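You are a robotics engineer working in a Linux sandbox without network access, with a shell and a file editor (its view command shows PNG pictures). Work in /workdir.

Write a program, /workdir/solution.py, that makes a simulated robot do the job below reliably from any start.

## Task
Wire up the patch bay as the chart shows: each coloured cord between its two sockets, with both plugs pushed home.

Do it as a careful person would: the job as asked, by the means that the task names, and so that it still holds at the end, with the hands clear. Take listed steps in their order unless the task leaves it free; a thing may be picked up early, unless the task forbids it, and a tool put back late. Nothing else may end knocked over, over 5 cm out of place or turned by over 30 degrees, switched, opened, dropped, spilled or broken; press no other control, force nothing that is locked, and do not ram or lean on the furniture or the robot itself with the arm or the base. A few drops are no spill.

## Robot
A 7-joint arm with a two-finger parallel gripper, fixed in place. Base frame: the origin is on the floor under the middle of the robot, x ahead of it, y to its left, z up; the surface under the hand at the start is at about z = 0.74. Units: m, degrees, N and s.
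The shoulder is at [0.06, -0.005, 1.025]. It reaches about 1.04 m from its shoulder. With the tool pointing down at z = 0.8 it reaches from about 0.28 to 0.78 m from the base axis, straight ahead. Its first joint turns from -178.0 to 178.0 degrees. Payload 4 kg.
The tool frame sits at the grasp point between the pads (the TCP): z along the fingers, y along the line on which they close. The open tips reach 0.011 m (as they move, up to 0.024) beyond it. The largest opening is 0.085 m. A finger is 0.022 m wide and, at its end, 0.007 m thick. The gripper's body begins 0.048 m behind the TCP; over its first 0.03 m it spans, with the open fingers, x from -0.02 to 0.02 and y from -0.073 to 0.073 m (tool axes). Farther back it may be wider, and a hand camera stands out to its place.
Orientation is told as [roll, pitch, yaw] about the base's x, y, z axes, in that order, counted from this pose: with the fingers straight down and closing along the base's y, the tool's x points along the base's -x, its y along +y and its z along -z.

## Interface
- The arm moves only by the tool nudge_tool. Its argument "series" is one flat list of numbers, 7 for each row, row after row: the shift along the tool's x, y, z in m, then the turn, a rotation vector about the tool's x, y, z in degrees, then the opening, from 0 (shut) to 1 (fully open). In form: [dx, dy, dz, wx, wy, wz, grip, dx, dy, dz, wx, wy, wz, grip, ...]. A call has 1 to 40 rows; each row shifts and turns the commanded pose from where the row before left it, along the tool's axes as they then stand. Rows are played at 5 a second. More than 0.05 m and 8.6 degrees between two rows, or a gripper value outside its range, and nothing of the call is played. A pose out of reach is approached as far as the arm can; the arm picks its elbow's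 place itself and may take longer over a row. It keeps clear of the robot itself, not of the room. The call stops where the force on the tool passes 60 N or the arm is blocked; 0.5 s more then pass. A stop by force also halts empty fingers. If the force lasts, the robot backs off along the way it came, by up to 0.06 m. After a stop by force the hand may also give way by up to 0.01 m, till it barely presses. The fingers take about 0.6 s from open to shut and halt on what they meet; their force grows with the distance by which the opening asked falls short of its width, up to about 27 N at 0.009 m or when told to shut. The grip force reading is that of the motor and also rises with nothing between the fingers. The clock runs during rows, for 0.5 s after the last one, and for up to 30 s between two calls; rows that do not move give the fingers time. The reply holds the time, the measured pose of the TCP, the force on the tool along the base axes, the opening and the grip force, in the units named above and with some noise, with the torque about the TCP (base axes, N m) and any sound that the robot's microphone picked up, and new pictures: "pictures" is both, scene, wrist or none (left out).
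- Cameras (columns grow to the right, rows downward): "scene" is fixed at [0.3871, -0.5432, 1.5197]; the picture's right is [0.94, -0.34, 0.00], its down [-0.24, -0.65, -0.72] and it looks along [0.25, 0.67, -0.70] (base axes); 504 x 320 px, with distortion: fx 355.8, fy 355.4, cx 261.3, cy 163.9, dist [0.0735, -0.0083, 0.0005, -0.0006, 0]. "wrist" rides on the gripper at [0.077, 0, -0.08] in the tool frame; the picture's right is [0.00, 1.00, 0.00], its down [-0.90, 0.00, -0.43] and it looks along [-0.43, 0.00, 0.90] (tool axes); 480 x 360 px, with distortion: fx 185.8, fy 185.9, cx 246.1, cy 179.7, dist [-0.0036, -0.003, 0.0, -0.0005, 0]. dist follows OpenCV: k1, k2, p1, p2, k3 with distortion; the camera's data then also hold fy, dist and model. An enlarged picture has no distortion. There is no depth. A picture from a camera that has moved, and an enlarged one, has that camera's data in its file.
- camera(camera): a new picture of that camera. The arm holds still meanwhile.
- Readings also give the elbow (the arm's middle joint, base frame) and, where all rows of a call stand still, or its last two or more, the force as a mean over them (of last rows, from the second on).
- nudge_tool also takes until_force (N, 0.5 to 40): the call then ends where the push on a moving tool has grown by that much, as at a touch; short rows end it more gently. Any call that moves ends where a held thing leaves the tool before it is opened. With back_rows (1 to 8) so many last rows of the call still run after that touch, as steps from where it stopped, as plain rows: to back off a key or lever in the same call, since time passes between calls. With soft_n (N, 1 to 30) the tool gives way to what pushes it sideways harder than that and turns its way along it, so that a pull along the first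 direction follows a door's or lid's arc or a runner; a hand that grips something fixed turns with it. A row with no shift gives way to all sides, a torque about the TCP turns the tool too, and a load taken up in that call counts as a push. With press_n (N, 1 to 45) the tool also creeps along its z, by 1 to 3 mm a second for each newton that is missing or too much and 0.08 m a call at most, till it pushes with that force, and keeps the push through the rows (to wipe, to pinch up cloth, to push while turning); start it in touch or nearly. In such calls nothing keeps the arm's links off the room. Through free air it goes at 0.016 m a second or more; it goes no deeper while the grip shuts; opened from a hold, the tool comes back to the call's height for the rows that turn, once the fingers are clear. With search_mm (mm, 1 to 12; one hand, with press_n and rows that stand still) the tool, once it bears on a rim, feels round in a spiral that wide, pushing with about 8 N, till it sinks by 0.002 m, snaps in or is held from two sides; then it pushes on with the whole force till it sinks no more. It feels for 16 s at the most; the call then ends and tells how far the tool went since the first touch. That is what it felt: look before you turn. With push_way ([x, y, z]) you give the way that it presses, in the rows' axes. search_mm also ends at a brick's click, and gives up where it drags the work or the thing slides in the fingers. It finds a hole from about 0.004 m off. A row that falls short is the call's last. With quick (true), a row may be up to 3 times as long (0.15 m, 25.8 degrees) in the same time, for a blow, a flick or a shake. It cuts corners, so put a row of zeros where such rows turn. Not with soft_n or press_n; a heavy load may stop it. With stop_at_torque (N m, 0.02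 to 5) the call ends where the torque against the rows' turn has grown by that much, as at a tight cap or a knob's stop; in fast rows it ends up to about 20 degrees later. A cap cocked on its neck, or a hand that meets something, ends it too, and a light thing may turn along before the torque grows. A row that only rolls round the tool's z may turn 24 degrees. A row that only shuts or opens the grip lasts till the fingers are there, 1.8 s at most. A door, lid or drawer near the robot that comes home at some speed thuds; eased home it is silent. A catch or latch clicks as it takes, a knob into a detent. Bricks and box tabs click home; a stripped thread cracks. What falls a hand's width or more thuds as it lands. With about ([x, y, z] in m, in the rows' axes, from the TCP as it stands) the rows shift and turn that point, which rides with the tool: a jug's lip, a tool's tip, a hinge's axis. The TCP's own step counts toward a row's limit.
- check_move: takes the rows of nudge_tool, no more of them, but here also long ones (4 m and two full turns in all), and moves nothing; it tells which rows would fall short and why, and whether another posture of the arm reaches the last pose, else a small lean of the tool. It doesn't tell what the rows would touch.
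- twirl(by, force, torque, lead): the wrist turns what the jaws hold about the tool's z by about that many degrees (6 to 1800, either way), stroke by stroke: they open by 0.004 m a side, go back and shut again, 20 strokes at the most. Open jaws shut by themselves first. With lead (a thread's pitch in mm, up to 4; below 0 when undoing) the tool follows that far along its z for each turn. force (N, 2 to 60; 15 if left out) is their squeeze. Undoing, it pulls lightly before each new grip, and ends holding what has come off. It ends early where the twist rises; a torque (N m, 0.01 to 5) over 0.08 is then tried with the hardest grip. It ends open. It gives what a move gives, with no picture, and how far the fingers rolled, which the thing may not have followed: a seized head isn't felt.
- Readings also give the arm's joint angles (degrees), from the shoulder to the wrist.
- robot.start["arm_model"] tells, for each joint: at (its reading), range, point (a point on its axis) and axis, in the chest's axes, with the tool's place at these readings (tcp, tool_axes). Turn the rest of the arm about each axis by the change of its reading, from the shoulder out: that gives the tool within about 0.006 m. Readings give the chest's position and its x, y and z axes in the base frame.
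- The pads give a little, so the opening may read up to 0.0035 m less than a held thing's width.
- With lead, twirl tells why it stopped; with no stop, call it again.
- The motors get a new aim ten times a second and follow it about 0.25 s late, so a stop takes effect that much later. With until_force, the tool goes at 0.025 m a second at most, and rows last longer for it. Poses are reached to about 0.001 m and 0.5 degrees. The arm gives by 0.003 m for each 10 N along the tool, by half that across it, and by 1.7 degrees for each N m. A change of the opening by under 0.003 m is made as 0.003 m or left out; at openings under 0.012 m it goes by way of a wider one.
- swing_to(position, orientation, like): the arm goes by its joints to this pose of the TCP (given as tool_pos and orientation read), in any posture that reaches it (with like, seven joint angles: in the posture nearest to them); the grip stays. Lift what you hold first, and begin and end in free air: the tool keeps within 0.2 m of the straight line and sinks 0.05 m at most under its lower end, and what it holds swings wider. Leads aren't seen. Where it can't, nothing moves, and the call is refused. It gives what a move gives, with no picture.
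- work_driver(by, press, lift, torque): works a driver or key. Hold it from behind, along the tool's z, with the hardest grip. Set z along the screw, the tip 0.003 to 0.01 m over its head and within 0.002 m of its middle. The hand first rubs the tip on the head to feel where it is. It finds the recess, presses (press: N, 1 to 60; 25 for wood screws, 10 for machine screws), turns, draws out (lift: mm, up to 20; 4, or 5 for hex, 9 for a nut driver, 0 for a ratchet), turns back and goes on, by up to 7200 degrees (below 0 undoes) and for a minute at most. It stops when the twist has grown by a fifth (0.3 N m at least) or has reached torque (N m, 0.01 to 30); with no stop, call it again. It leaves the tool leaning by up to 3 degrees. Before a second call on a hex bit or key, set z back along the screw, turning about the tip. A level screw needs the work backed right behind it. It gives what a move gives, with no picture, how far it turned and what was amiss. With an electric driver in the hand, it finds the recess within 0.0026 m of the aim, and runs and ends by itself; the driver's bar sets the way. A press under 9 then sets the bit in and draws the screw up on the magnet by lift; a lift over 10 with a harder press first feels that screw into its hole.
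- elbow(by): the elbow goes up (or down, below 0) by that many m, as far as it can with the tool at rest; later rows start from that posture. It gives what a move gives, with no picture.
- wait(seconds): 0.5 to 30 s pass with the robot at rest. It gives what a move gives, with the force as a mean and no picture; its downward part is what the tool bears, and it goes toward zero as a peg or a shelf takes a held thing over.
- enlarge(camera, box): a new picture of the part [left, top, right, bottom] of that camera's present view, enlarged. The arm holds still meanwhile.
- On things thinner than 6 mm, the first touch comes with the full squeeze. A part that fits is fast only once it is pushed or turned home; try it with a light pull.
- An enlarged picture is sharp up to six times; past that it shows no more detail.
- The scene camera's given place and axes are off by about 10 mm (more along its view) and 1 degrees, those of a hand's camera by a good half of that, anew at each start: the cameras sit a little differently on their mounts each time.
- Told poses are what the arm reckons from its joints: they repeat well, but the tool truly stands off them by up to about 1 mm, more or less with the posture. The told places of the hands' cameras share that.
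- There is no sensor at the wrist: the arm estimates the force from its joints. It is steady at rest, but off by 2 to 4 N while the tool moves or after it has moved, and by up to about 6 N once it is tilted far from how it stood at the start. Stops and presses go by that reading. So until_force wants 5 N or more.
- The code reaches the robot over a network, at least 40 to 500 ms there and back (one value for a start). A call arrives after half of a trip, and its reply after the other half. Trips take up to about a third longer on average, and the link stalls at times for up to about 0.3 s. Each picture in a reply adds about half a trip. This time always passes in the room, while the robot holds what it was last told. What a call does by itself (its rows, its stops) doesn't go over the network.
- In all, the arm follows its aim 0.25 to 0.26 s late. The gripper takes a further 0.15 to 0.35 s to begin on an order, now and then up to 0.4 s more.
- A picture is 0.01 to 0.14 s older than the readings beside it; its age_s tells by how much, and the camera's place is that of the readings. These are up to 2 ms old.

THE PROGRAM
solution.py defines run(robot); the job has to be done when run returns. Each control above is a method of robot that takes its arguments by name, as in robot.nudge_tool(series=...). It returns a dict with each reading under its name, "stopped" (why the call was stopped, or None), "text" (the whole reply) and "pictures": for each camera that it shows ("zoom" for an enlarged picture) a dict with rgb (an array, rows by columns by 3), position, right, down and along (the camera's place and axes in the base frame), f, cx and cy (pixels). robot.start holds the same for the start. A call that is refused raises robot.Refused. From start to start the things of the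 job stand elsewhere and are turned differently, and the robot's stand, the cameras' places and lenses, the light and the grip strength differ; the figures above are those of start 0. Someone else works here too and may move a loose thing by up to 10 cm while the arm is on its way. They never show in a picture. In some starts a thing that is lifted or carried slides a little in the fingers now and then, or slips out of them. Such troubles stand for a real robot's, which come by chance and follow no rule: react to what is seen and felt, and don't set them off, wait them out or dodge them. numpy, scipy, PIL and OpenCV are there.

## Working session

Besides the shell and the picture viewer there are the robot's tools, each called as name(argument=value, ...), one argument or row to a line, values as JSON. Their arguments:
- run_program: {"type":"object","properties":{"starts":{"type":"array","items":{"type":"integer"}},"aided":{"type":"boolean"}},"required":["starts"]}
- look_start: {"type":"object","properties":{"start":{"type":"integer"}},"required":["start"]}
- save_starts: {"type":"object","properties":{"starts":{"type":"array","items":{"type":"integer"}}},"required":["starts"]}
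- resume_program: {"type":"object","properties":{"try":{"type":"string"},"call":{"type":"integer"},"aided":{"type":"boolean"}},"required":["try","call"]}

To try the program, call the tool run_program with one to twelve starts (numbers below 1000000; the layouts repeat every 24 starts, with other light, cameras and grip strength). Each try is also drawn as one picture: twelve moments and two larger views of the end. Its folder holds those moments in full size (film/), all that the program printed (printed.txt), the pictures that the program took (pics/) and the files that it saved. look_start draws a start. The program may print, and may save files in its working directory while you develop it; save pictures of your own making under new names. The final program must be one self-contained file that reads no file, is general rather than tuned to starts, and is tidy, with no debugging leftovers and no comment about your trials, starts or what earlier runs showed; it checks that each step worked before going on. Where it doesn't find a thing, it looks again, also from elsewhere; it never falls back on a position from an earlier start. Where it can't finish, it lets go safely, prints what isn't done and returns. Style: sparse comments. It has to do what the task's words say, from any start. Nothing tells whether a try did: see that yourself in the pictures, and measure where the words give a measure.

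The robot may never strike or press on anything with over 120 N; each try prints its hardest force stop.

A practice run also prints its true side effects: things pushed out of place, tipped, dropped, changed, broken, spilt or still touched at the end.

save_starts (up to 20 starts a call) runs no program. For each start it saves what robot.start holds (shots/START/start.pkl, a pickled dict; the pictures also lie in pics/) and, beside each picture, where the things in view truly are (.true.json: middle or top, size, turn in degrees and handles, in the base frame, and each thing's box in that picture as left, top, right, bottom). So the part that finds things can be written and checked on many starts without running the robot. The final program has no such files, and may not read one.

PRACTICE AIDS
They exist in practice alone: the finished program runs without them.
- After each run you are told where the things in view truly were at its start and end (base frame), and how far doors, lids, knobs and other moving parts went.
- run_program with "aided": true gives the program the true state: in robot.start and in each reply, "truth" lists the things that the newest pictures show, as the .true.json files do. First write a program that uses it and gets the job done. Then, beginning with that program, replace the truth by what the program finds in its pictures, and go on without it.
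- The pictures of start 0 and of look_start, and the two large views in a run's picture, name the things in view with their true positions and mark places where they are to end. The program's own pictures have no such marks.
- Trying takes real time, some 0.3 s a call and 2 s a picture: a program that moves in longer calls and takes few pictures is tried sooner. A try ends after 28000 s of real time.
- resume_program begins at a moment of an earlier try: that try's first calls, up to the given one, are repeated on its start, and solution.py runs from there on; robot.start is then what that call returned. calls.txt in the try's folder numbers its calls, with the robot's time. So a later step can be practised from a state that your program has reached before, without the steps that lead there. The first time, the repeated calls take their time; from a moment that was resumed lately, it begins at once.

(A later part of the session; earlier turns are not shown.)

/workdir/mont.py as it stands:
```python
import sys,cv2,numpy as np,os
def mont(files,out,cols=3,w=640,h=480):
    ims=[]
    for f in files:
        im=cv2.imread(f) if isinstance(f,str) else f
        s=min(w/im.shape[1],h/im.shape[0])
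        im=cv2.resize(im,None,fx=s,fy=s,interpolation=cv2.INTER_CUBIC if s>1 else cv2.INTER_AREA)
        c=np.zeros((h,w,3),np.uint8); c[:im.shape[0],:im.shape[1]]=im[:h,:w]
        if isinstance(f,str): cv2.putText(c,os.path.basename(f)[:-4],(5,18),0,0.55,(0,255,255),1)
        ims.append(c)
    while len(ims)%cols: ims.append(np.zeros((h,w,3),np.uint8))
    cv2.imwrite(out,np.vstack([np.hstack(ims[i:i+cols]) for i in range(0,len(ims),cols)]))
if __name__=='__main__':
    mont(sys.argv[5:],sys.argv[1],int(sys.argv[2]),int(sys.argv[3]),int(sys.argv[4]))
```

```bash
cd /workdir; cat src/b_bay.py src/c_sight.py
```

```text
# ---------------------------------------------------------------- the bay

class Bay:
    """Socket (row, column): row 0 is the front row, column 0 the leftmost."""

    GRID = np.array([[(row - 0.5) * ROW_GAP, (3.5 - col) * PITCH, 0.0] for row in (0, 1) for col in range(8)])

    def __init__(self, centre, yaw):
        self.centre, self.yaw = np.array(centre, float), float(yaw)
        self.axes = turn(UP, yaw)
        self.table = self.centre[2] - BAY_HEIGHT

    def at(self, x, y, z=0.0):
        return self.centre + self.axes @ [x, y, z]

    def local(self, points):
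        return (points - self.centre) @ self.axes

    def covers(self, points):
        return (np.abs(self.local(points)[..., :2]) < BAY_HALF).all(-1)

    def hides(self, point, eye):
        rise = self.centre[2] - point[2]
        return rise > 0 and self.covers(point + (eye - point) * rise / (eye[2] - point[2]))

    def floors(self, points):
        """The heights on which a thing at these points may lie, lowest first."""
        return self.table + np.where(self.covers(points)[..., None], BAY_HEIGHT, [0, MAT_HEIGHT])

    def discs(self):
        return self.centre + self.GRID @ self.axes.T

    def socket(self, place):
        return self.discs()[8 * place[0] + place[1]] + NUT_HEIGHT * UP


def bright_discs(view, level):
    """Pixel centres of round, light patches of a socket's size on a dark ground."""
    grey = cv2.resize(view.rgb.min(2), None, fx=3, fy=3, interpolation=cv2.INTER_CUBIC)
    middle = np.percentile(grey, 60)
    found = []
    for gain in (1.0, 0.85, 1.15, 0.7, 1.35, 1.6):
        mask = (grey > min(gain * middle, 240)).astype(np.uint8)
        for line in cv2.findContours(mask, cv2.RETR_LIST, cv2.CHAIN_APPROX_NONE)[0]:
            area = -cv2.contourArea(line, True)
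            if area < 120 or len(line) > 900:
                continue
            centre, (a, b), _ = cv2.fitEllipse(line)
            if not a > 0.3 * b or abs(area / (np.pi * a * b / 4) - 1) > 0.04:
                continue
            rim = view.on_level((line[::4, 0] - 1) / 3, level)[:, :2]
            radii = np.linalg.norm(rim - rim.mean(0), axis=1)
            uv = (np.array(centre) - 1) / 3
            if 0.0075 < radii.mean() < 0.0125 and radii.std() < 0.13 * radii.mean() \
                    and all(norm(uv - other) > a / 6 for other in found):
                found.append(uv)
    return np.array(found).reshape(-1, 2)


def match_grid(points, least):
    """The bay whose sockets best explain points on its top, or None."""
    best, best_score = None, least - 0.5
    xy, grid = points[:, :2], Bay.GRID[:, :2]
    for i, j in zip(*np.nonzero(xy[:, None, 1] > xy[None, :, 1])):
        along = xy[i] - xy[j]
        steps = round(norm(along) / PITCH)
        if not 2 <= steps <= 4 or abs(norm(along) / steps / PITCH - 1) > 0.1:
            continue
        c, s = along[[1, 0]] / (steps * PITCH)
        shape = grid @ np.array([[c, -s], [s, c]])
        guess = xy[i] + shape[None] - shape[:, None]
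        gaps = np.linalg.norm(guess[:, :, None] - xy, axis=-1).min(2)
        scores = np.clip(1.3 - gaps / 0.008, 0, 1).sum(1)
        k = scores.argmax()
        if scores[k] > best_score:
            best_score = scores[k]
            best = Bay([*guess[k].mean(0), points[0, 2]], -np.degrees(np.arctan2(s, c)))
    return best


def pair_discs(view, discs, bay, reach):
    if not len(discs):
        return np.zeros(0, int), discs
    gaps = np.linalg.norm(bay.discs()[:, None] - view.on_level(discs, bay.centre[2]), axis=2)
    hit = np.nonzero(gaps.min(1) < reach)[0]
    return hit, discs[gaps.argmin(1)[hit]]


def calibrate(views, bay):
    """Fit the camera's mount and the bay's place to several views of the sockets."""
    discs = [bright_discs(view, bay.centre[2]) for view in views]
    x = np.r_[np.zeros(6), bay.centre, bay.yaw]

    def misses(x, pairs):
        model = Bay(x[6:9], x[9]).discs()
        out = [x[:3] / 0.05, x[3:6] / 0.1]
        for view, (hit, uv) in zip(views, pairs):
            view.correct(x[:6])
            out.append((view.project(model[hit]) - uv).ravel())
        return np.concatenate(out)

    pairs = []
    for view, seen in zip(views, discs):
        view.correct(x[:6])
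        own = match_grid(view.on_level(seen, bay.centre[2]), 12) if len(seen) else None
        agrees = own is not None and norm(own.centre - bay.centre) < 0.03
        pairs.append(pair_discs(view, seen, own, 0.008 if agrees else 0) if own else pair_discs(view, seen, bay, 0))
    for reach in (0.004, 0.002, 0.002):
        fit = least_squares(misses, x, args=(pairs,), loss='soft_l1', f_scale=0.4, x_scale='jac')
        x = fit.x
        misses(x, pairs)
        bay = Bay(x[6:9], x[9])
        pairs = [pair_discs(view, seen, bay, reach) for view, seen in zip(views, discs)]
    return x[:6], bay, sum(len(hit) >= 10 for hit, _ in pairs), float(np.median(np.abs(fit.fun)))



def markings(view, bay, half, step):
    """The light markings around the bay as seen from straight above, and where they could be seen."""
    x, y = np.meshgrid(*[np.arange(-n, n + 1) * step for n in np.round(half / step)], indexing='ij')
    points = bay.centre + x[..., None] * bay.axes[:, 0] + y[..., None] * bay.axes[:, 1]
    uv = view.project(points).astype(np.float32)
    light = np.log(cv2.remap(view.rgb.min(2).astype(np.float32), uv, None, cv2.INTER_LINEAR) + 25)
    seen = cv2.erode(np.uint8(view.shows(uv) & (view.depth(points) > 0.05)), np.ones((9, 9), np.uint8))
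    detail = cv2.GaussianBlur(light, (0, 0), 0.0012 / step) - cv2.GaussianBlur(light, (0, 0), 0.004 / step)
    return np.tanh(detail / 0.15) * seen, np.float32(seen)


class Panel:
    """Remembers how the bay's top looks, to find it again when its sockets are covered."""

    def __init__(self, views, bay):
        self.looks = {}
        for step in (0.001, 0.002):
            marks, seen = np.sum([markings(view, bay, BAY_HALF - 0.002, step) for view in views], 0)
            self.looks[step] = marks / np.maximum(seen, 1)

    def search(self, view, bay, reach, turns, step):
        look, found = self.looks[step], []
        for yaw in turns:
            turned = Bay(bay.centre, bay.yaw + yaw)
            marks = markings(view, turned, BAY_HALF - 0.002 + reach, step)[0]
            scores = cv2.matchTemplate(marks, look, cv2.TM_CCORR) / np.sum(look * look)
            at = np.unravel_index(scores.argmax(), scores.shape)
            found.append((float(scores[at]), Bay(turned.at(*(at - (np.array(scores.shape) - 1) / 2) * step), turned.yaw)))
        return max(found, key=lambda item: item[0])

    def find(self, view, bay):
        """Where the bay stands now, and how well the picture shows it."""
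        fine = np.arange(-1.5, 1.6, 0.5)
        score, here = self.search(view, bay, 0.004, fine, 0.001)
        if score < 0.45:
            far_score, far = self.search(view, self.search(view, bay, 0.13, np.arange(-40, 41, 2), 0.002)[1], 0.004, fine, 0.001)
            if far_score > 1.2 * score:
                return far_score, far
        return score, here

# ---------------------------------------------------------------- plugs and chart in pictures

# Hue, saturation and spread of hue, with the table's grey as neutral.
COLOURS = {'red': (358, 0.68, 10), 'orange': (22, 0.70, 8), 'yellow': (48, 0.69, 10), 'green': (131, 0.47, 18),
           'blue': (224, 0.63, 15), 'purple': (265, 0.42, 16), 'pink': (335, 0.33, 14), 'white': None}


class Plug:
    """A plug by the middle of its barrel and the direction of its tip."""

    def __init__(self, centre, axis, score=1.0):
        self.centre, self.axis, self.score = np.array(centre, float), unit(axis), score

    def at(self, along):
        return self.centre + along * self.axis

    def in_tool(self, p, R):
        return Plug((self.centre - p) @ R, self.axis @ R, self.score)

    def in_room(self, p, R):
        return Plug(p + R @ self.centre, R @ self.axis, self.score)

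    def balls(self):
        outline = ((46, 3.2), (38, 3.2), (30, 3.2), (22, 3.2), (13, 7), (7, 7.3), (0, 7.3), (-7, 7.3), (-13, 5.5),
                   (-21, 4), (-28, 3))
        return np.array([[*self.at(along / 1000), radius / 1000] for along, radius in outline])


def underside(centre, axis):
    rise, reach = axis[..., 2], np.hypot(axis[..., 0], axis[..., 1])
    return centre[..., 2] + np.minimum(-BARREL_END * np.abs(rise) - BARREL * reach, (TO_TIP - SHAFT) * rise - SHAFT)


def ramp(x, zero, one):
    return np.clip((x - zero) / (one - zero), 0, 1)


def tints(rgb):
    a, b = rgb[..., 0] - (rgb[..., 1] + rgb[..., 2]) / 2, (rgb[..., 1] - rgb[..., 2]) * 0.866
    value = rgb.max(-1) + 1e-3
    return np.degrees(np.arctan2(b, a)), np.hypot(a, b) / value, value


def likeness(view, grey, colour, width):
    """How much each pixel looks like the colour, for things about `width` pixels wide."""
    rgb = cv2.GaussianBlur((view.rgb / grey).astype(np.float32), (0, 0), max(0.6, width / 30))
    hue, saturation, value = tints(rgb)
    if COLOURS[colour]:
        own_hue, own_saturation, spread = COLOURS[colour]
        like = ramp(np.abs(wrap(hue - own_hue)), 1.5 * spread, 0.7 * spread) * ramp(value, 0.08, 0.2)
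        like *= ramp(saturation / own_saturation, 0.4, 0.8) * ramp(saturation / own_saturation, 2.0, 1.6)
    else:
        shrink = min(1.0, 5 / width)
        small = cv2.resize(np.uint8(np.clip(value * 100, 0, 255)), None, fx=shrink, fy=shrink,
                           interpolation=cv2.INTER_AREA)
        ground = cv2.resize(cv2.medianBlur(small, 23), (view.width, view.height)) / 100 + 1e-3
        like = ramp(value / ground, 1.06, 1.25) * ramp(saturation, 0.24, 0.14) * ramp(value, 0.45, 0.75)
    return cv2.GaussianBlur(like.astype(np.float32), (0, 0), max(0.5, width / 22))


def blobs(like, least, most):
    """Middles and radii of the thickest patches, thickest first."""
    room = cv2.GaussianBlur(cv2.distanceTransform(np.uint8(like > 0.45), cv2.DIST_L2, 5), (0, 0), least / 2)
    peak = (room >= cv2.dilate(room, np.ones((3, 3), np.uint8))) & (room > least) & (room < most)
    found = []
    for v, u in sorted(zip(*np.nonzero(peak)), key=lambda at: -room[at]):
        if all(np.hypot(u - other[0], v - other[1]) > 1.6 * other[2] for other in found):
            found.append((u, v, room[v, u]))
    return np.array(found, float).reshape(-1, 3)


def arc(along, radius, angles):
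    return [(along, radius * np.sin(np.radians(a)), radius * np.cos(np.radians(a))) for a in angles]


# Points (along, across, towards the camera; mm) on a plug's barrel, beside it, on its metal and on its tail.
PATTERN = [[point for along in (-11.5, -6, 0, 6, 12) for point in arc(along, 7.3, (-56, -27, 0, 27, 56))],
           [(along, side * across, 0) for side in (1, -1) for along, across in
            ((-9, 8.6), (0, 8.6), (9, 8.6), (-9, 11), (0, 11), (9, 11), (-16.5, 7), (-21, 7))],
           arc(15.2, 6.7, (-55, -25, 25, 55)) + arc(18, 6.7, (-45, 45)) + [(26, 4.5, 0), (26, -4.5, 0), (42, 0, 3), (54, 0, 0)],
           [(-16.5, 0, 4.5), (-20, 0, 4), (-24, 0, 3), (-30, 0, 2.3)]]
PATTERN_POINTS = np.concatenate(PATTERN) / 1000
PATTERN_PARTS = np.repeat(np.diag([1 / len(part) for part in PATTERN]), [len(part) for part in PATTERN], 0)


class Sight:
    """One picture, searched for plugs of one colour that lie about as far away as `near`."""

    def __init__(self, view, grey, colour, near):
        self.view = view
        self.width = 2 * BARREL * view.f[0] / max(view.depth(near), 0.05)
        self.like = likeness(view, grey, colour, self.width)

    def spots(self):
        return blobs(self.like, 0.23 * self.width, 0.95 * self.width)[:30, :2]

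    def match(self, centres, axes):
        across = unit(np.cross(axes, centres - self.view.origin))
        frames = np.stack([axes, across, np.cross(axes, across)], -2)
        uv = self.view.project(centres[..., None, :] + PATTERN_POINTS @ frames)
        barrel, beside, metal, tail = np.moveaxis(self.view.sample(self.like, uv) @ PATTERN_PARTS, -1, 0)
        seen = self.view.shows(uv[..., :len(PATTERN[0]), :]).mean(-1)
        return seen * barrel * (1 - 0.7 * beside) * (1 - 0.7 * metal) * (0.55 + 0.45 * tail)


def climb(score, spread, rounds=9, samples=160):
    """The offsets near zero that score best, found by sampling ever more narrowly."""
    random = np.random.default_rng(0)
    best, cover = np.zeros(len(spread)), np.diag(np.square(spread))
    for _ in range(rounds):
        tries = best + random.standard_normal((samples, len(best))) @ np.linalg.cholesky(cover).T
        tries[0] = best
        good = tries[np.argsort(-score(tries))[:samples // 8]]
        best, cover = good.mean(0), 0.3 * cover + np.cov(good.T)
    return best


def fit_plug(sights, guess, bay, free=True):
    """Refine a plug's pose; unless free, its height and slope stay as they are."""
    side = unit(np.cross(UP, guess.axis) + 1e-6 * EX)
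    rise = np.cross(guess.axis, side)

    def pose(x):
        x = x * [1, 1, free, 1, free]
        return guess.centre + x[..., :3], unit(guess.axis + x[..., 3:4] * side + x[..., 4:] * rise)

    def match(centres, axes):
        return np.mean([sight.match(centres, axes) for sight in sights], 0)

    def score(x):
        centres, axes = pose(x)
        gaps = underside(centres, axes)[:, None] - bay.floors(centres)
        return match(centres, axes) - 0.04 * ramp(np.abs(gaps).min(1), 0, 0.004) - ramp(-gaps[:, 0], 0.001, 0.03)

    centre, axis = pose(climb(score, [0.003, 0.003, 0.004, 0.15, 0.2]))
    return Plug(centre, axis, float(match(centre, axis)))


def rested(sights, plug, bay):
    """The plug laid flat on the level that suits it best, unless the pictures show it otherwise."""
    x, y, _ = bay.local(plug.centre)
    floors = bay.floors(plug.centre)
    bias = 0.002 if x > -0.09 and abs(y) > BAY_HALF[1] else -0.001
    floor = floors[np.abs(plug.centre[2] + bias - BARREL - floors).argmin()]
    if abs(plug.axis[2]) > 0.25 or abs(plug.centre[2] - BARREL - floor) > 0.007:
        return plug
    level = fit_plug(sights, Plug([*plug.centre[:2], floor + BARREL], flat(plug.axis)), bay, False)
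    return level if level.score > plug.score - 0.02 or underside(plug.centre, plug.axis) < floor - 0.001 else plug


def crossing(a, u, b, v):
    """Where two rays pass each other, and how closely."""
    s, t = np.linalg.lstsq(np.column_stack([u, -v]), b - a, rcond=None)[0]
    return (a + s * u + b + t * v) / 2, norm(a + s * u - b - t * v)


def find_plugs(sights, bay, allowed):
    """Plugs seen in one or two pictures, best first; one picture shows only those on a level."""
    spots = [sight.spots() for sight in sights]
    seeds = [point for sight, uv in zip(sights, spots) for level in bay.table + np.array([0, MAT_HEIGHT, BAY_HEIGHT])
             for point in sight.view.on_level(uv, level + BARREL)
             if np.abs(bay.floors(point) - level).min() < 1e-4 and not bay.hides(point, sight.view.origin)]
    slopes = (0, -30)
    if len(sights) > 1:
        a, b = sights[0].view, sights[-1].view
        pairs = [crossing(a.origin, u, b.origin, v) for u in a.rays(spots[0]) for v in b.rays(spots[-1])]
        seeds += [point for point, gap in pairs if gap < 0.008 and 0.003 < point[2] - bay.floors(point)[0] < 0.2]
        slopes = (0, 25, -20, -40, -60, -80)
    axes = np.array([heading(way) * np.cos(np.radians(slope)) + UP * np.sin(np.radians(slope))
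                     for slope in slopes for way in range(0, 360, 15)])
    axes, slides = np.tile(axes, (3, 1)), np.repeat([0, -0.005, 0.005], len(axes))[:, None]
    guesses = []
    for seed in filter(allowed, seeds):
        centres = seed + slides * axes
        scores = np.mean([sight.match(centres, axes) for sight in sights], 0)
        guesses.append(Plug(centres[scores.argmax()], axes[scores.argmax()], scores.max()))
    found = [fit_plug(sights, guess, bay, len(sights) > 1) for guess in distinct(guesses, 0.004)[:7]
             if guess.score > 0.25]
    found = [rested(sights, plug, bay) if len(sights) > 1 else plug for plug in found if allowed(plug.centre)]
    for sight in sights:
        found = distinct(found, 0.009, sight.view.origin)
    return found


def distinct(plugs, apart, eye=None):
    """The best of plugs that lie close together, or behind each other as seen from the eye."""
    kept = []
    for plug in sorted(plugs, key=lambda plug: -plug.score):
        gaps = [plug.centre - other.centre for other in kept]
        if eye is not None:
            gaps = [np.cross(gap, unit(plug.centre - eye)) for gap in gaps]
        if all(norm(gap) > apart for gap in gaps):
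            kept.append(plug)
    return kept


def chart_dots(view, grey, near):
    """For each colour, the two patches that look most like dots on a dark ground."""
    size = 0.02 * view.f[0] / view.depth(near)
    _, saturation, value = tints(cv2.GaussianBlur((view.rgb / grey).astype(np.float32), (0, 0), 1.0))
    ring = np.array([heading(way)[:2] for way in range(0, 360, 15)])
    dots = {}
    for colour in COLOURS:
        like, found = likeness(view, grey, colour, size), []
        for u, v, radius in blobs(like, 0.2 * size, 0.9 * size)[:40]:
            around = np.array([u, v]) + (1.5 * radius + 2.5) * ring
            dark = (view.sample(value, around) < 0.8 * value[int(v), int(u)]) & (view.sample(saturation, around) < 0.3)
            if dark.mean() > 0.55:
                found.append((dark.mean() * min(radius, 0.45 * size), u, v))
        dots[colour] = np.array(sorted(found)[-2:]).reshape(-1, 3)[:, 1:]
    return dots


def read_dots(view, dots):
    """The chart's colours and dots, socket by socket; None unless they form two even rows of eight."""
    if any(len(pair) < 2 for pair in dots.values()):
        return None
    names, uv = np.repeat(list(dots), 2), np.concatenate(list(dots.values()))
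    rays = view.rays(uv)
    rows = np.argsort(rays[:, 2] / rays[:, 0]).reshape(2, 8)
    order = np.concatenate([row[np.argsort(-rays[row, 1] / rays[row, 0])] for row in rows])
    grid = Bay.GRID[:, :2]
    H = cv2.findHomography(uv[order], grid)[0]
    if H is None or np.abs(cv2.perspectiveTransform(uv[order][None], H)[0] - grid).max() > 0.2 * PITCH:
        return None
    return [str(name) for name in names[order]], rays[order]


def standing(sights, home):
    """How well the pictures show a plug upright in a socket, and how far it stands proud."""
    lifts = np.arange(-0.003, 0.0225, 0.001)
    shifts = np.array([[x, y, 0] for x in (-0.001, 0, 0.001) for y in (-0.001, 0, 0.001)])
    centres = home.centre + lifts[:, None, None] * UP + shifts
    scores = np.mean([sight.match(centres, np.broadcast_to(home.axis, centres.shape)).max(1) for sight in sights], 0)
    best = scores > 0.9 * scores.max()
    return float(scores.max()), float(lifts[best].mean()) if best.any() else 0.0
```

```bash
cd /workdir; cat src/d_plan.py src/dev.py; cat off.py seg.py sheet.py; nproc; free -g
```

```text
# ---------------------------------------------------------------- grasps and paths

RELEASE = 0.021
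Grasp = namedtuple('Grasp', 'cost p R opening held')
Plan = namedtuple('Plan', 'cost grasp way path')


def hand_boxes(opening):
    """The hand's half at positive y, as boxes (low corner, high corner) in the tool frame."""
    g = opening / 2
    return np.array([[(-PAD_HALF, g, PAD_START), (PAD_HALF, g + 0.007, PAD_END)],
                     [(-PAD_HALF, g, PAD_START), (PAD_HALF, g + 0.014, 0.010)],
                     [(-0.0135, g, -0.024), (0.0135, g + 0.024, -0.011)],
                     [(-0.0195, g - 0.002, -0.048), (0.0195, g + 0.033, -0.022)],
                     [(-0.0195, -0.066, -0.078), (0.0195, 0.066, -0.046)],
                     [(-0.037, -0.038, -0.15), (0.037, 0.038, -0.068)],
                     [(-0.058, -0.015, -0.12), (-0.037, 0.015, -0.08)],
                     [(0.04, -0.017, -0.12), (0.088, 0.017, -0.082)],
                     [(0.088, -0.017, -0.12), (0.102, 0.017, -0.098)],
                     [(0.0, -0.048, -0.17), (0.075, 0.048, -0.138)],
                     [(-0.045, -0.045, -0.36), (0.045, 0.045, -0.15)]])


def box_distance(points, low, high):
    out = np.maximum(low - points, points - high)
    return np.linalg.norm(np.maximum(out, 0), axis=-1) + np.minimum(out.max(-1), 0)


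def box_corners(boxes):
    picks = np.array(list(np.ndindex(2, 2, 2)))
    corners = boxes[:, picks, [0, 1, 2]].reshape(-1, 3)
    return np.concatenate([corners, corners * [1, -1, 1]])


def ball_gaps(p, R, opening, balls):
    boxes = hand_boxes(opening)
    points = (balls[:, :3] - p) @ R
    points[:, 1] = np.abs(points[:, 1])
    return box_distance(points[:, None], boxes[:, 0], boxes[:, 1]).min(1) - balls[:, 3]


def upright(held, closing):
    """The tool's axes that point a held plug straight down, the fingers closing along a bearing."""
    t, y = unit(held.axis * [1, 0, 1]), heading(closing)
    return np.column_stack([-UP, y, np.cross(-UP, y)]) @ np.array([t, EY, np.cross(t, EY)])


def holding(held, centre, R):
    return centre - R @ held.centre, R


def pad_offset(tilt, depth):
    """Where the TCP stands, along and above a plug's axis, for pads that reach `depth` past it."""
    s, c = np.sin(np.radians(tilt)), np.cos(np.radians(tilt))
    above = PAD_END * c + PAD_HALF * abs(s) - depth
    along = np.linspace(-0.05, 0.05, 201)
    x, z = along * c - above * s, along * s + above * c
    covered = along[(np.abs(x) <= PAD_HALF) & (z >= PAD_START) & (z <= PAD_END)]
    return -covered.mean() - 0.0015, above


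class Planner:
    """Knows what stands around the bay, and finds grasps and paths that keep clear of it."""

    def __init__(self, hand, bay):
        self.hand, self.arm, self.bay = hand, hand.arm, bay
        self.seated = {}
        self.chart = None
        self.failed = []

    def lane(self, y, z):
        """A point in front of the bay; z is measured from the table."""
        return self.bay.at(-0.165, y, z - BAY_HEIGHT)

    def plug_in(self, place):
        return Plug(self.bay.socket(place) + TO_COLLAR * UP, -UP)

    def obstacles(self, others=(), without=None):
        x, y = BAY_HALF
        rim = [(side * x, v) for side in (1, -1) for v in np.linspace(-y, y, 33)]
        rim += [(u, side * y) for side in (1, -1) for u in np.linspace(-x, x, 13)]
        plugs = [self.plug_in(place) for place in self.seated if place != without] + list(others)
        return np.concatenate([[[*self.bay.at(u, v), 0.0] for u, v in rim]] + [plug.balls() for plug in plugs])

    def arches(self):
        """Rough places of the cords that rise from seated plugs."""
        tops = [(colour, self.bay.socket(place)) for place, colour in self.seated.items()]
        balls = [[*(top + 0.08 * UP), 0.025] for _, top in tops]
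        balls += [[*((a + b) / 2 + 0.11 * UP), 0.05] for k, (one, a) in enumerate(tops) for other, b in tops[:k]
                  if one == other]
        return np.array(balls).reshape(-1, 4)

    def clearance(self, p, R, opening, balls, floor):
        corners = p + box_corners(hand_boxes(opening)) @ R.T
        gaps = [corners[:, 2].min() - floor + 0.003, ball_gaps(p, R, opening, balls).min(),
                box_distance(self.bay.local(corners), np.r_[-BAY_HALF, -0.1], np.r_[BAY_HALF, 0.0]).min()]
        if self.chart:
            middle, axes = self.chart
            gaps.append(box_distance((corners - middle) @ axes, [-0.2, -0.22, -0.1], [0.2, 0.12, 0.003]).min())
        return min(gaps)

    def free_air(self, p):
        return self.lane(np.clip(self.bay.local(p)[1], -0.2, 0.1), 0.33)

    def ways(self, path, enough=1.2):
        found = list(self.arm.ways_from(self.hand.q, path))
        if not any(way.cost < enough for way in found):
            found += self.arm.fresh_ways(path, self.free_air(path[0][0]))
        return sorted(found, key=lambda way: way.cost)

    def reachable(self, path):
        return self.arm.postures([p for p, _ in path], [R for _, R in path])[1].max(1).min() > 3

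    def floor_under(self, plug):
        floors = self.bay.floors(plug.centre)
        return floors[1] if underside(plug.centre, plug.axis) > floors[1] - 0.0045 else floors[0]

    def grasps(self, plug, others, tilts):
        """Clear grasps of a loose plug; a tilt leans the hand back over the plug's cord."""
        floor, balls = self.floor_under(plug), self.obstacles(others)
        gap = 0.0006 if floor == self.bay.table else 0.0013
        slope = abs(plug.axis[2])
        rolls = (0, 12, -12) if slope < 0.25 else (0, 20, -20, 40, -40) if slope < 0.75 else range(-150, 181, 30)
        for skew, roll, (tilt, price) in product((0, 10, -10, 20, -20, 30, -30), rolls, tilts.items()):
            axis = turn(UP, skew) @ plug.axis
            above = np.cross(turn(axis, roll) @ unit(np.cross(axis, UP) + 1e-6 * EX), axis)
            s, c = np.sin(np.radians(tilt)), np.cos(np.radians(tilt))
            x, z = axis * c + above * s, axis * s - above * c
            opening = 0.027 + 0.0002 * abs(skew)
            R = np.column_stack([x, np.cross(z, x), z])
            pads = box_corners(hand_boxes(opening)[:1]) @ R[2]
            for depth in np.arange(0.011, 0.004, -0.0005):
                p = plug.centre + np.array(pad_offset(tilt, depth)) @ [axis, above]
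                if p[2] + pads.min() >= floor + gap:
                    break
            else:
                continue
            cost = price + 0.025 * abs(skew) + 0.025 * abs(roll) * (1 - slope) + 300 * max(0, 0.0065 - depth)
            for flip in (R, R * [-1, -1, 1]):
                room = min(self.clearance(p + rise * UP, flip, opening, balls, floor) for rise in (0, 0.02, 0.04))
                if room > 0.001 and self.reachable([(p, flip)]):
                    again = sum(norm(p - old.p) < 0.02 and norm(log_rot(old.R.T @ flip)) < 0.25 for old in self.failed)
                    yield Grasp(cost + 0.6 * ramp(room, 0.003, 0.001) + again, p, flip, opening,
                                Plug(plug.centre, axis).in_tool(p, flip))

    def approach(self, grasp):
        p, R = grasp.p, grasp.R
        return [self.arm.comfortable(np.array([*p[:2], HIGH]), R), (p + 0.07 * UP, R), (p + 0.035 * UP, R)]

    def choose(self, grasps, sequels):
        """The cheapest grasp after which the arm can also follow one of its sequels."""
        best, tried = None, 0
        for grasp in sorted(grasps, key=lambda grasp: grasp.cost):
            if tried > 40 or best and (grasp.cost > best.cost - 0.3 or tried > 10):
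                break
            lifted = grasp.p + 0.04 * UP, grasp.R
            paths = sequels(grasp.held, *lifted)
            tried += bool(paths)
            for way in self.ways(self.approach(grasp), -1) if paths else []:
                q, room = self.arm.follow(way.end, [(grasp.p, grasp.R), lifted])
                spent = grasp.cost + way.cost + strain(room)
                cost, path = self.onward(q, paths, best.cost - spent if best else 20) if room > 3 else (0, None)
                if path:
                    best = Plan(spent + cost, grasp, way, path)
        return best

    def onward(self, q, paths, limit=20):
        best = None
        for cost, path in paths:
            if cost >= limit:
                break
            room = self.arm.follow(q, path)[1]
            if room > 2 and cost + strain(room) < limit:
                limit, best = cost + strain(room), path
        return limit, best

    def shortlist(self, paths):
        return list(islice((item for item in sorted(paths, key=lambda item: item[0]) if self.reachable(item[1])), 10))

    def to_socket(self, place, twin, side, held, p, R):
        """Paths that turn a held plug upright and end with it home in a socket."""
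        home, now = self.plug_in(place).centre, held.in_room(p, R)
        balls, arches = self.obstacles(without=place), self.arches()
        pitched = turn(np.cross(now.axis, -UP), angle(now.axis, -UP)) @ R
        over = home + (0.17 if len(self.seated) > 1 else 0.11) * UP
        start, column = self.bay.local(now.centre), self.bay.local(home)[1]
        gate = self.bay.at(min(start[0], -0.1), (start[1] + 2 * column) / 3, over[2] - self.bay.centre[2])
        if start[0] > -0.07:
            gate = np.array([*now.centre[:2], over[2]])
        points = [now.centre + (gate - now.centre) * [share, share, np.sqrt(share)] for share in np.arange(1, 7) / 6]
        points = [self.tethered(point, twin) for point in points + [over]]
        anchor = self.bay.socket(twin) if twin else self.lane(column + side * 0.17, 0)
        paths = []
        for closing in range(0, 360, 15):
            end = upright(held, closing + self.bay.yaw)
            room = min(self.clearance(*holding(held, home + rise * UP, end), RELEASE, balls, self.bay.table)
                       for rise in (0, 0.015, 0.03))
            if room < 0.001:
                continue
            # The cord leaves the hand opposite its lean: best towards its other end, and away from the lane.
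            out = unit(flat(end[:, 2]))
            cost = 2 * ramp(angle(out, flat(anchor - home)), 60, 140) + 0.3 * (1 - out @ self.bay.axes[:, 0])
            cost += 4 * np.maximum(-ball_gaps(*holding(held, home, end), RELEASE, arches), 0).sum()
            cost += ramp(room, 0.005, 0.001)
            short = wrap(bearing(end[:, 1]) - bearing(pitched[:, 1]))
            for yaw in (short, short - np.copysign(360, short)):
                if abs(yaw) < 230:
                    path = [holding(held, point, blend(R, end, yaw, min(1, (k + 1) / 6))) for k, point in enumerate(points)]
                    paths.append((cost + abs(yaw) / 200, path + [holding(held, home + rise * UP, end) for rise in (0.042, 0)]))
        return self.shortlist(paths)

    def tethered(self, point, twin):
        """The point, lowered as far as a cord from a seated twin asks for."""
        if twin is None:
            return point
        top = self.plug_in(twin).centre
        return np.array([*point[:2], min(point[2], top[2] + np.sqrt(max(0.245 ** 2 - norm(flat(point - top)) ** 2, 0.06 ** 2)))])

    def laid(self, held, p, R, way):
        """The tool's axes that lay a held plug level along a bearing, the two ways round, and its height."""
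        t, y = held.in_room(p, R).axis, R[:, 1]
        side = unit(flat(y))
        level = np.cross(side, UP) * np.sign(np.cross(side, UP) @ t)
        t_held = unit(held.axis * [1, 0, 1])
        flat_R = np.column_stack([level, side, np.cross(level, side)]) @ np.array([t_held, EY, np.cross(t_held, EY)])
        short = wrap(way - bearing(level))
        lowest = (box_corners(hand_boxes(2 * BARREL)) - held.centre) @ flat_R[2]
        return turn(UP, short) @ flat_R, (short, short - np.copysign(360, short)), max(BARREL, -lowest.min()) + 0.002

    def to_lane(self, place, side, held, p, R):
        """Paths that lift a whole cord and lay it out in front of a socket, trailing to one side."""
        y, now = self.bay.local(self.bay.socket(place))[1], held.in_room(p, R)
        end, yaws, height = self.laid(held, p, R, self.bay.yaw - 90 * side)
        start = self.bay.local(now.centre)
        edge = self.bay.at(min(start[0], -0.15), start[1], 0.29)
        top = self.lane(y + side * 0.2, 0.42)
        paths = []
        for yaw in yaws:
            path = [holding(held, now.centre + 0.17 * UP + 0.2 * flat(edge - now.centre), R)]
            path += [holding(held, edge + (top - edge) * k / 5, blend(R, end, yaw, k / 5)) for k in range(6)]
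            path = [holding(held, now.centre + 0.05 * UP, R)] + [self.arm.comfortable(*pose) for pose in path]
            path += [holding(held, self.lane(y - side * along, z), end) for along, z in
                     ((-0.14, 0.35), (-0.03, 0.25), (0.06, 0.13), (0.11, 0.05), (0.13, height + 0.01), (0.13, height))]
            paths.append((abs(yaw) / 250, path))
        return self.shortlist(item for item in paths if item[0] < 1.1)

    def beside(self, twin, wanted, held, p, R):
        """Paths that lay the free plug of a half-wired cord where it is easy to take."""
        y, now = self.bay.local(self.bay.socket(twin))[1], held.in_room(p, R)
        start = self.bay.local(now.centre)
        balls, paths = self.obstacles(), []
        for side, way in ((-1, -90), (-1, -75), (1, 90), (1, 75)):
            end, yaws, height = self.laid(held, p, R, way + self.bay.yaw)
            goal = self.lane(y + side * (0.18 - 0.06 * twin[0]), height)
            rise = 0.05 if start[0] < -0.09 else 0.17
            first = self.tethered(np.array([*now.centre[:2], max(now.centre[2], self.bay.table + rise)]), twin)
            last = goal - 0.02 * heading(way) + 0.04 * UP
            for yaw in yaws:
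                path = [holding(held, first + (last - first) * [k / 5, k / 5, (k / 5) ** 3], blend(R, end, yaw, k / 5))
                        for k in range(6)] + [holding(held, goal + 0.01 * UP, end), holding(held, goal, end)]
                if abs(yaw) < 230 and all(self.clearance(*pose, 0.015, balls, self.bay.table) > 0 for pose in path[1:]):
                    paths.append((abs(yaw) / 200 + 2 * norm(goal - first) + (90 - abs(way)) / 40 + (side != wanted), path))
        return self.shortlist(paths)

    def sideways(self, p, R, way):
        """A pose to one side, fingers first, that draws the hand out of a loop of cord."""
        balls = self.obstacles()
        for reach, tilt in product((0.16, 0.12, 0.08), (30, 15, 0)):
            goal = p + reach * way, turn(np.cross(way, UP), tilt) @ R
            if self.clearance(*goal, RELEASE, balls, self.bay.table) > 0 and self.arm.follow(self.hand.q, [(p, R), goal])[1] > 0:
                return goal
        return p + 0.04 * way, R

    def stations(self, target, facing):
        """Pairs of poses from which the hand camera sees a target, the plainest first."""
        outward = unit(flat(target - self.arm.shoulder))
        options = []
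        for lean, swerve, back in product((0, 18, 34), range(-135, 181, 45), (0.03, 0.09)):
            R = turn(np.cross(outward, UP), lean) @ turn(UP, facing + swerve - 180) @ DOWN
            p = eye_pose(target, 0.36, R, 16)
            p = p + R[:, 2] * min(0, (HIGH - p[2]) / R[2, 2])
            base = unit(flat(R[:, 1]))
            p = p - back * base * (base @ outward)
            poses = sorted([(p + side * 0.1 * base, R) for side in (1, -1)], key=lambda pose: norm(pose[0] - self.hand.p))
            options.append((lean / 25 + abs(swerve) / 150 + 4 * back, poses))
        return self.shortlist(options)

import pickle, time
LOG=open('log.txt','a') if __name__!='offline' else None
def dlog(*a):
    if LOG is None: return
    print(*a,file=LOG,flush=True)
def context(s):
    j=s.__dict__.get('job')
    if j is not None and hasattr(j,'grey'): return dict(mount=j.hand.mount,bay=(j.bay.centre,j.bay.yaw),grey=j.grey,seated=dict(j.planner.seated),chart=j.planner.chart,hints=dict(j.hints))
class Spy:
    def __init__(s, robot):
        s._r=robot; s.start=robot.start; s.Refused=robot.Refused; s.n=0; s.log=[]; s.t0=time.time(); s.last=robot.start; s.tag=''
    def __getattr__(s, name):
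        if name in('job','reply'): raise AttributeError(name)
        fn=getattr(s._r,name)
        def call(**kw):
            t=time.time()
            try: r=fn(**kw)
            except s.Refused as e:
                dlog('   REFUSED',name,e); raise
            s.n+=1
            if 'tool_pos' in r and name not in('camera','enlarge'):
                s.last=r
                extra=[l for l in r['text'].split('\n') if l.split(':')[0] not in ('clock','tool_pos','orientation','wrist_force','moment','gripper_width','finger_force','joint angles','elbow','chest position','chest axes','mean force') and not l.startswith('joints allow')]
                dlog('  #%d %s t=%.0f p=%s o=%s F=%s w=%.4f q=%s real %.0f/%.0f %s'%(s.n,name[:2],r['clock'],np.round(np.array(r['tool_pos'])*1000).astype(int).tolist(),np.round(r['orientation']).astype(int).tolist(),np.round(r['wrist_force']).astype(int).tolist(),r['gripper_width'],np.round(r['joint angles']).astype(int).tolist(),time.time()-t,time.time()-s.t0,' | '.join(extra).replace('the force on the tool changed by as much as was asked; the commanded pose now lies on the row\'s line, as far along as the tool got','TOUCH').replace('; the commanded pose is now the measured one','')[:260]))
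            if r.get('pictures'):
                pickle.dump(dict(n=s.n,tag=s.tag,kw=kw,pictures=r['pictures'],truth=r.get('truth'),ctx=context(s),state={k:v for k,v in s.last.items() if k not in('pictures','truth','arm_model')}),open('c%04d.pkl'%s.n,'wb'))
                dlog('  #%d %s picture %s'%(s.n,name,s.tag))
            s.reply=r
            return r
        return call
def scene_zoom(robot,P,half):
    v=View(robot.start['pictures']['scene']); u=v.project(np.array(P,float)); h=half*v.f[0]/v.depth(np.array(P,float))
    box=[max(0,u[0]-h*1.575),max(0,u[1]-h),min(504,u[0]+h*1.575),min(320,u[1]+h)]
    return robot.enlarge(camera='scene',box=[int(b) for b in box])

def true_plugs(truth,colour,like):
    out=[]
    for t in truth or []:
        if t['name']==colour+' jack plug':
            c=np.array(t['centre']); s,co=np.sin(np.radians(t['tilt'])),np.cos(np.radians(t['tilt']))
            ax=max((a*s*heading(t['yaw']+90)+b*co*UP for a in (1,-1) for b in (1,-1)),key=lambda v:v@like.axis)
            out.append(Plug(c-0.0135*ax,ax))
    return min(out,key=lambda q:norm(q.centre-like.centre)) if out else None
def show(plugs,bay):
    return ' '.join('%.2f%s%d/%d'%(p.score,(bay.local(p.centre)*1000+[0,0,45]).round().astype(int).tolist(),bearing(p.axis),np.degrees(np.arcsin(p.axis[2]))) for p in plugs)
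def compare(plugs,robot,colour):
    out=''
    for p in plugs:
        t=true_plugs(robot.reply.get('truth'),colour,p)
        if t: out+=' err %s %.0f (true slope %.0f)'%(((p.centre-t.centre)*1000).round(1).tolist(),angle(p.axis,t.axis),np.degrees(np.arcsin(t.axis[2])))
    return out
def note(hand,held,colour):
    robot=hand.robot; w=held.in_room(hand.p,hand.R); t=true_plugs(robot.reply.get('truth'),colour,w)
    f='c%04d.pkl'%robot.n; d=pickle.load(open(f,'rb')); d['held']=(held.centre,held.axis); pickle.dump(d,open(f,'wb'))
    if t:
        h=t.in_tool(hand.p,hand.R)
        dlog('  in hand: believed',(held.centre*1000).round(1),round(np.degrees(np.arctan2(held.axis[2],held.axis[0]))),'true',(h.centre*1000).round(1),round(np.degrees(np.arctan2(h.axis[2],h.axis[0]))),'tip err',((w.at(TO_TIP)-t.at(TO_TIP))*1000).round(1),'z',t.at(0.0135)[2].round(3))
def snap(hand,bay,tag):
    hand.robot.tag=tag; scene_zoom(hand.robot,bay.at(-0.06,0.0,0.05),0.2)
def state(j):
    dlog('STATE',j.hand.robot.n,repr(dict(mount=j.hand.mount.round(5).tolist(),bay=(j.bay.centre.round(5).tolist(),round(j.bay.yaw,3)),grey=j.grey.tolist(),seated=j.planner.seated,chart=[np.round(c,4).tolist() for c in j.planner.chart],hints={k:np.round(v,3).tolist() for k,v in j.hints.items()},touched=sorted(j.touched))))
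NCORDS=8
import sys,pickle,os,glob,json,time
os.chdir('/workdir')
import numpy as np,cv2
def lib(*parts):
    g={'__name__':'offline'}
    for p in parts: exec(compile(open(f'src/{p}.py').read(),f'src/{p}.py','exec'),g)
    return g
from sheet import load
from mont import mont
import sys,re
run,lo,hi=sys.argv[1],int(sys.argv[2]),int(sys.argv[3])
n=0
for l in open(f'/workdir/runs/{run}/log.txt'):
    m=re.match(r'  #(\d+)',l)
    if m: n=int(m.group(1))
    if lo<=n<=hi and 'picture' not in l and not l.startswith('STATE'):
        l=re.sub(r' q=\[[^]]*\] real \S+','',l) if len(sys.argv)<5 else l
        print(l.rstrip().replace('the tool went since the first touch','went').replace('it sank and bears again, or is held from two sides','SANK').replace('stopped in ','').replace(', ',',')[:220])
import sys,glob,pickle,cv2,re
from mont import mont
def load(run,pat='.',lo=0,hi=99999,cam=None):
    out=[]
    for f in sorted(glob.glob(f'runs/{run}/c[0-9]*.pkl')):
        if not lo<=int(f[-8:-4])<=hi: continue
        d=pickle.load(open(f,'rb'))
        if re.search(pat,d['tag']) and (cam is None or d['kw'].get('camera')==cam): out.append(d)
    return out
def tile(d):
    im=list(d['pictures'].values())[-1]['rgb'][:,:,::-1].copy()
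    cv2.putText(im,'%d %s'%(d['n'],d['tag']),(5,16),0,0.5,(0,255,255),1); return im
if __name__=='__main__':
    runs,pat,cols=sys.argv[1].split(','),sys.argv[2],int(sys.argv[3])
    lo,hi=(int(sys.argv[4]),int(sys.argv[5])) if len(sys.argv)>5 else (0,99999)
    cam=sys.argv[6] if len(sys.argv)>6 else None
    ims=[tile(d) for r in runs for d in load(r,pat,lo,hi,cam)]
    w=min(640,1900//cols); h=int(w*max(i.shape[0]/i.shape[1] for i in ims)); mont(ims,'v/a.png',cols,w,h); print(len(ims))
2
               total        used        free      shared  buff/cache   available
Mem:               3           0           3           0           0           3
Swap:              0           0           0
```

```bash
cd /workdir; ls runs; grep -h "in hand\|^==\|^lean\|pushed [0-9]\|TROUBLE\|standing" runs/012_start0/log.txt | cut -c1-200
```

```text
003_start0
004_start0
005_start0
006_start0
006_start14
006_start19
006_start23
006_start4
006_start9
007_start0
007_start14
007_start23
007_start9
008_start0
008_start14
008_start23
008_start4
009_start0
010_start0
011_start0
012_start0
012_start19
012_start23
012_start4
== red (0, 2) twin None laid False
  in hand: believed [ 4.   0.  19.6] -20 true [ 5.2  8.8 19.1] -20 tip err [-23.9  -9.9  -0.1] z 0.797
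== red (0, 2) twin None laid True
  in hand: believed [-6.7 -0.  18.3] 60 true [-6.2 -2.8 18.9] 61 tip err [5.6 1.2 0.7] z 0.788
lean -105 30
  in hand: believed [-6.7 -0.  18.3] 60 true [-6.6 -0.9 19.5] 60 tip err [-0.3 -0.2  1.1] z 0.834
pushed 25 [-0.2  0.6  4.7] 
pushed 45 [ 0.   1.  -6.6] snap
== red (1, 0) twin (0, 2) laid False
  in hand: believed [-6.1  0.  19.2] 53 true [-5.7  0.5 20.8] 53 tip err [ 0.1 -1.5  0.7] z 0.787
lean 135 37
  in hand: believed [-6.1  0.  19.2] 53 true [-6.2 -0.4 21.1] 52 tip err [-0.2  0.5  1.5] z 0.834
pushed 25 [-0.6  0.3  0.3] snap
== blue (0, 0) twin None laid False
== blue (0, 0) twin None laid True
lean 120 30
pushed 25 [-0.6  0.7 -0.9] snap
== blue (1, 1) twin (0, 0) laid False
TROUBLE the plug has moved
== blue (1, 1) twin (0, 0) laid False
TROUBLE the plug has moved
== blue (1, 1) twin (0, 0) laid False
TROUBLE the plug has moved
== blue (1, 1) twin (0, 0) laid False
lean -75 37
pushed 25 [-11.9  20.6  -7.4] 
pushed 45 [-11.8  20.6  -7.5] 
standing 0.11 0.0117
== green (0, 4) twin None laid False
  in hand: believed [ 5.2 -0.  20. ] -20 true [ 4.9 -0.3 20.4] -20 tip err [-2.5 -0.5  0.2] z 0.796
== green (0, 4) twin None laid True
  in hand: believed [ 6.4 -0.  20. ] 127 true [-0.8  0.7 30.2] 127 tip err [-0.6 12.6  0.4] z 0.787
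lean -105 37
  in hand: believed [ 6.4 -0.  20. ] 127 true [-1.5  0.5 30.5] 127 tip err [ 0.3 -0.1 13.1] z 0.823
pushed 25 [-0.4 -3.3 14.1] 
pushed 45 [-0.8 -4.4 -6.9] snap
== green (1, 2) twin (0, 4) laid False
TROUBLE the plug has moved
== green (1, 2) twin (0, 4) laid False
  in hand: believed [ 1.8 -0.  17.3] 0 true [ 3.   0.9 18.9] -9 tip err [ 0.6 -0.2 -6.1] z 0.788
== green (1, 2) twin (0, 4) laid True
  in hand: believed [-6.4 -0.  18.6] 60 true [-7.7  1.  12.2] 67 tip err [-1.3  6.6  3.9] z 0.788
lean 180 30
  in hand: believed [-6.4 -0.  18.6] 60 true [-7.8 -0.7 12.8] 66 tip err [-3.6 -1.3 -6.1] z 0.841
pushed 25 [ 2.8  0.6 22.2] 
pushed 45 [ 3.3  2.9 -7.4] 
standing 0.0 0.006
== yellow (0, 5) twin None laid False
== yellow (0, 5) twin None laid True
lean -105 30
pushed 25 [ 0.1  0.3 -0.3] snap
== yellow (1, 3) twin (0, 5) laid False
== yellow (1, 3) twin (0, 5) laid True
lean -60 37
pushed 25 [ 1.1 -0.7 -1.3] snap
== white (0, 3) twin None laid False
  in hand: believed [-4.5 -0.  21.4] -160 true [-4.8 -0.3 21.2] -160 tip err [0.5 0.3 0.1] z 0.796
== white (0, 3) twin None laid True
  in hand: believed [-6.5 -0.  18.7] 60 true [-7.1 -0.4 19.3] 61 tip err [ 0.1 -0.2  1.5] z 0.786
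lean 90 30
  in hand: believed [-6.5 -0.  18.7] 60 true [-7.   0.3 18.3] 59 tip err [-0.2 -0.  -0.6] z 0.836
pushed 25 [ 0.   0.5 -0.2] snap
== white (1, 4) twin (0, 3) laid False
  in hand: believed [ 3.5 -0.  14.3] 120 true [ 5.3  5.4 11.8] 108 tip err [-16.4 -10.7  -0.9] z 0.8
lean -75 30
  in hand: believed [ 3.5 -0.  14.3] 120 true [ 7.5  0.  11.3] 119 tip err [-0.8 -2.8 -4.6] z 0.84
pushed 25 [ 1.3 -3.7  3.7] 
pushed 45 [ 1.2 -3.9 -2.6] 
standing 0.26 0.013
== orange (0, 1) twin None laid False
  in hand: believed [ 0.9 -0.  18. ] 0 true [ 0.9  0.6 18.1] 0 tip err [-0.9  0.1  0.1] z 0.796
== orange (0, 1) twin None laid True
  in hand: believed [-7.5  0.  18.6] 60 true [-7.3  0.4 19.1] 60 tip err [ 0.3 -0.5  0. ] z 0.787
lean 180 30
  in hand: believed [-7.5  0.  18.6] 60 true [-7.9  0.1 19.1] 60 tip err [-0.5 -0.9  0.2] z 0.835
pushed 25 [-2.1  0.  -2.5] snap
== orange (1, 5) twin (0, 1) laid False
  in hand: believed [-6.  -0.  19.6] 53 true [ 2.4 -5.5 16.5] 87 tip err [-18.  -14.7   1.7] z 0.796
lean -105 37
  in hand: believed [-6.  -0.  19.6] 53 true [-5.7  1.3 19. ] 51 tip err [-2.8  2.8 -0.6] z 0.836
pushed 25 [ 1.5  2.3 -2.4] snap
== purple (0, 7) twin None laid False
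  in hand: believed [-9.5  0.  19.3] -140 true [-9.1 -0.1 19.3] -140 tip err [-2.9  0.7 -0. ] z 0.795
== purple (0, 7) twin None laid True
  in hand: believed [-6.8  0.  18.4] 60 true [-5.9 -1.8 19.5] 61 tip err [1.3 1.5 0.6] z 0.787
lean -135 30
  in hand: believed [-6.8  0.  18.4] 60 true [-6.2  0.7 20.2] 60 tip err [-0.3 -0.1  1.9] z 0.833
pushed 25 [-0.2 -0.4  0.4] snap
== purple (1, 6) twin (0, 7) laid False
TROUBLE the fingers met something beside the plug
== purple (1, 6) twin (0, 7) laid False
TROUBLE the fingers met something beside the plug
== purple (1, 6) twin (0, 7) laid False
TROUBLE the way was blocked
== purple (1, 6) twin (0, 7) laid False
  in hand: believed [ 6.4 -0.  20.1] 127 true [ 5.2 -0.6 22.5] 127 tip err [ 0.3 -3.   0.5] z 0.787
lean 90 37
  in hand: believed [ 6.4 -0.  20.1] 127 true [ 5.8  0.4 22.3] 127 tip err [-0.3  0.5  2.1] z 0.833
pushed 25 [0.6 0.3 1.7] snap
== pink (0, 6) twin None laid False
== pink (0, 6) twin None laid True
lean 90 30
pushed 25 [0.2 0.4 1.3] 
pushed 45 [ 0.1  0.5 -7.8] snap
== pink (1, 7) twin (0, 6) laid False
== pink (1, 7) twin (0, 6) laid True
lean -90 37
pushed 25 [-0.1 -1.7  0.7] snap
```

```bash
cd /workdir; python3 sheet.py 012_start0 'above|held|hover|pushed' 4 140 200 wrist; python3 seg.py 012_start0 140 200
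```

```text
7
above 0.24[-92,59,22]144/-20 [-6.8  4.1  0. ]
TROUBLE the plug has moved
  #142 nu t=298 p=[491,281,811] o=[-41,-22,172] F=[0,1,2] w=0.0279
  #143 nu t=305 p=[491,282,981] o=[-40,-22,172] F=[0,1,0] w=0.0279
== blue (1,1) twin (0,0) laid False
  #144 nu t=309 p=[568,311,1037] o=[0,0,90] F=[-2,0,0] w=0.0279
wide 0.74[-90,58,7]171/0
  #147 nu t=312 p=[366,310,1037] o=[0,0,90] F=[-1,-2,-1] w=0.0279
pair 0.82[-85,55,23]168/-21 0.68[-72,55,25]0/48
bay 0.78 [0. 0.] 0.0
plan 12 (3.09,1.79,[0.0022,-0.0,0.017],[-0.69,-0.0,0.72],False)
  #150 nu t=317 p=[494,286,1011] o=[-20,-22,164] F=[0,1,1] w=0.0307
  #151 nu t=326 p=[495,285,814] o=[-20,-22,165] F=[-1,-1,0] w=0.0307
above 0.30[-91,55,23]146/-21 [-5.5 -0.4  0. ]
TROUBLE the plug has moved
  #154 nu t=328 p=[495,285,814] o=[-20,-22,165] F=[-1,-1,0] w=0.0279
  #155 nu t=335 p=[496,285,980] o=[-20,-22,165] F=[2,-1,0] w=0.0279
== blue (1,1) twin (0,0) laid False
  #156 nu t=339 p=[568,310,1038] o=[0,0,90] F=[-3,1,0] w=0.0279
wide 0.73[-90,58,7]171/0
  #159 nu t=342 p=[368,310,1038] o=[0,0,90] F=[-1,-2,-1] w=0.0279
pair 0.82[-86,55,23]168/-20
bay 0.79 [0. 0.] 0.0
plan 10 (4.1,2.8,[0.0022,-0.0,0.017],[-0.69,-0.0,0.72],False)
  #162 nu t=347 p=[495,285,1010] o=[-20,-23,164] F=[1,1,1] w=0.0307
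  #163 nu t=356 p=[495,285,814] o=[-20,-23,164] F=[1,-1,-1] w=0.0307
above 0.27[-90,55,23]147/-20 [-4.8 -0.4  0. ]
TROUBLE the plug has moved
  #166 nu t=358 p=[495,285,814] o=[-20,-23,164] F=[1,-1,-1] w=0.0279
  #167 nu t=365 p=[494,285,981] o=[-20,-23,164] F=[2,1,0] w=0.0279
== blue (1,1) twin (0,0) laid False
  #168 nu t=369 p=[567,310,1038] o=[0,0,90] F=[-1,-1,0] w=0.0279
wide 0.74[-89,58,7]171/0
  #171 nu t=372 p=[367,310,1038] o=[0,0,90] F=[-1,-1,-2] w=0.0279
pair 0.82[-85,55,22]168/-21 0.68[-72,51,26]-32/38
bay 0.8 [-1. -0.] 0.0
plan 10 (4.05,1.78,[-0.0044,0.0,0.0174],[0.6,0.0,0.8],True)
  #174 nu t=376 p=[412,282,1070] o=[0,0,90] F=[0,-2,-1] w=0.0329
  #175 sw t=387 p=[413,282,1070] o=[39,20,-8] F=[1,0,2] w=0.0329
  #176 nu t=388 p=[491,281,1010] o=[39,20,-8] F=[0,1,2] w=0.0329
  #177 nu t=397 p=[491,281,810] o=[39,20,-8] F=[2,1,2] w=0.0329
above 0.54[-85,56,22]174/-18 [0.9 1.  0. ]
  #179 nu t=400 p=[493,283,776] o=[39,20,-8] F=[0,0,0] w=0.0329
  #180 nu t=401 p=[495,285,780] o=[40,20,-8] F=[3,6,4] w=0.0133
  #181 nu t=403 p=[493,283,816] o=[40,20,-8] F=[0,0,1] w=0.0133
  #183 nu t=416 p=[608,317,989] o=[0,-37,104] F=[0,-1,2] w=0.0133
bay 0.34 [0. 1.] 0.0
lean -75 37
  #185 nu t=424 p=[608,318,862] o=[0,-37,104] F=[0,0,1] w=0.0133
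  #188 nu t=426 p=[608,317,848] o=[0,-37,104] F=[2,-2,1] w=0.0133 row 7: TOUCH
  #189 nu t=444 p=[609,325,844] o=[1,-38,104] F=[-7,2,7] w=0.0136 went: [0.0004,0.0077,-0.0037]
  #190 nu t=445 p=[613,322,850] o=[-1,-36,105] F=[2,-1,0] w=0.0136
  #191 nu t=447 p=[606,323,844] o=[0,-37,104] F=[-1,-1,1] w=0.0133 row 10: TOUCH
  #192 nu t=466 p=[596,337,812] o=[0,-33,106] F=[1,-1,0] w=0.0133 went: [-0.0102,0.0147,-0.0318] | row 20: SANK
  #193 nu t=468 p=[596,338,812] o=[0,-33,106] F=[-7,-6,24] w=0.0133
pushed 25 [-11.9  20.6  -7.4]
  #194 nu t=471 p=[596,338,812] o=[0,-34,106] F=[-12,-11,45] w=0.0133
pushed 45 [-11.8  20.6  -7.5]
  #195 nu t=473 p=[597,337,812] o=[0,-34,106] F=[-1,-2,-1] w=0.0211
standing 0.11 0.0117
  #197 nu t=474 p=[597,337,812] o=[0,-34,106] F=[-1,-3,-2] w=0.0211
  #198 nu t=477 p=[603,312,818] o=[0,-36,105] F=[-1,0,0] w=0.0211
  #199 nu t=484 p=[604,311,980] o=[0,-36,105] F=[1,0,-2] w=0.0211
== green (0,4) twin None laid False
```

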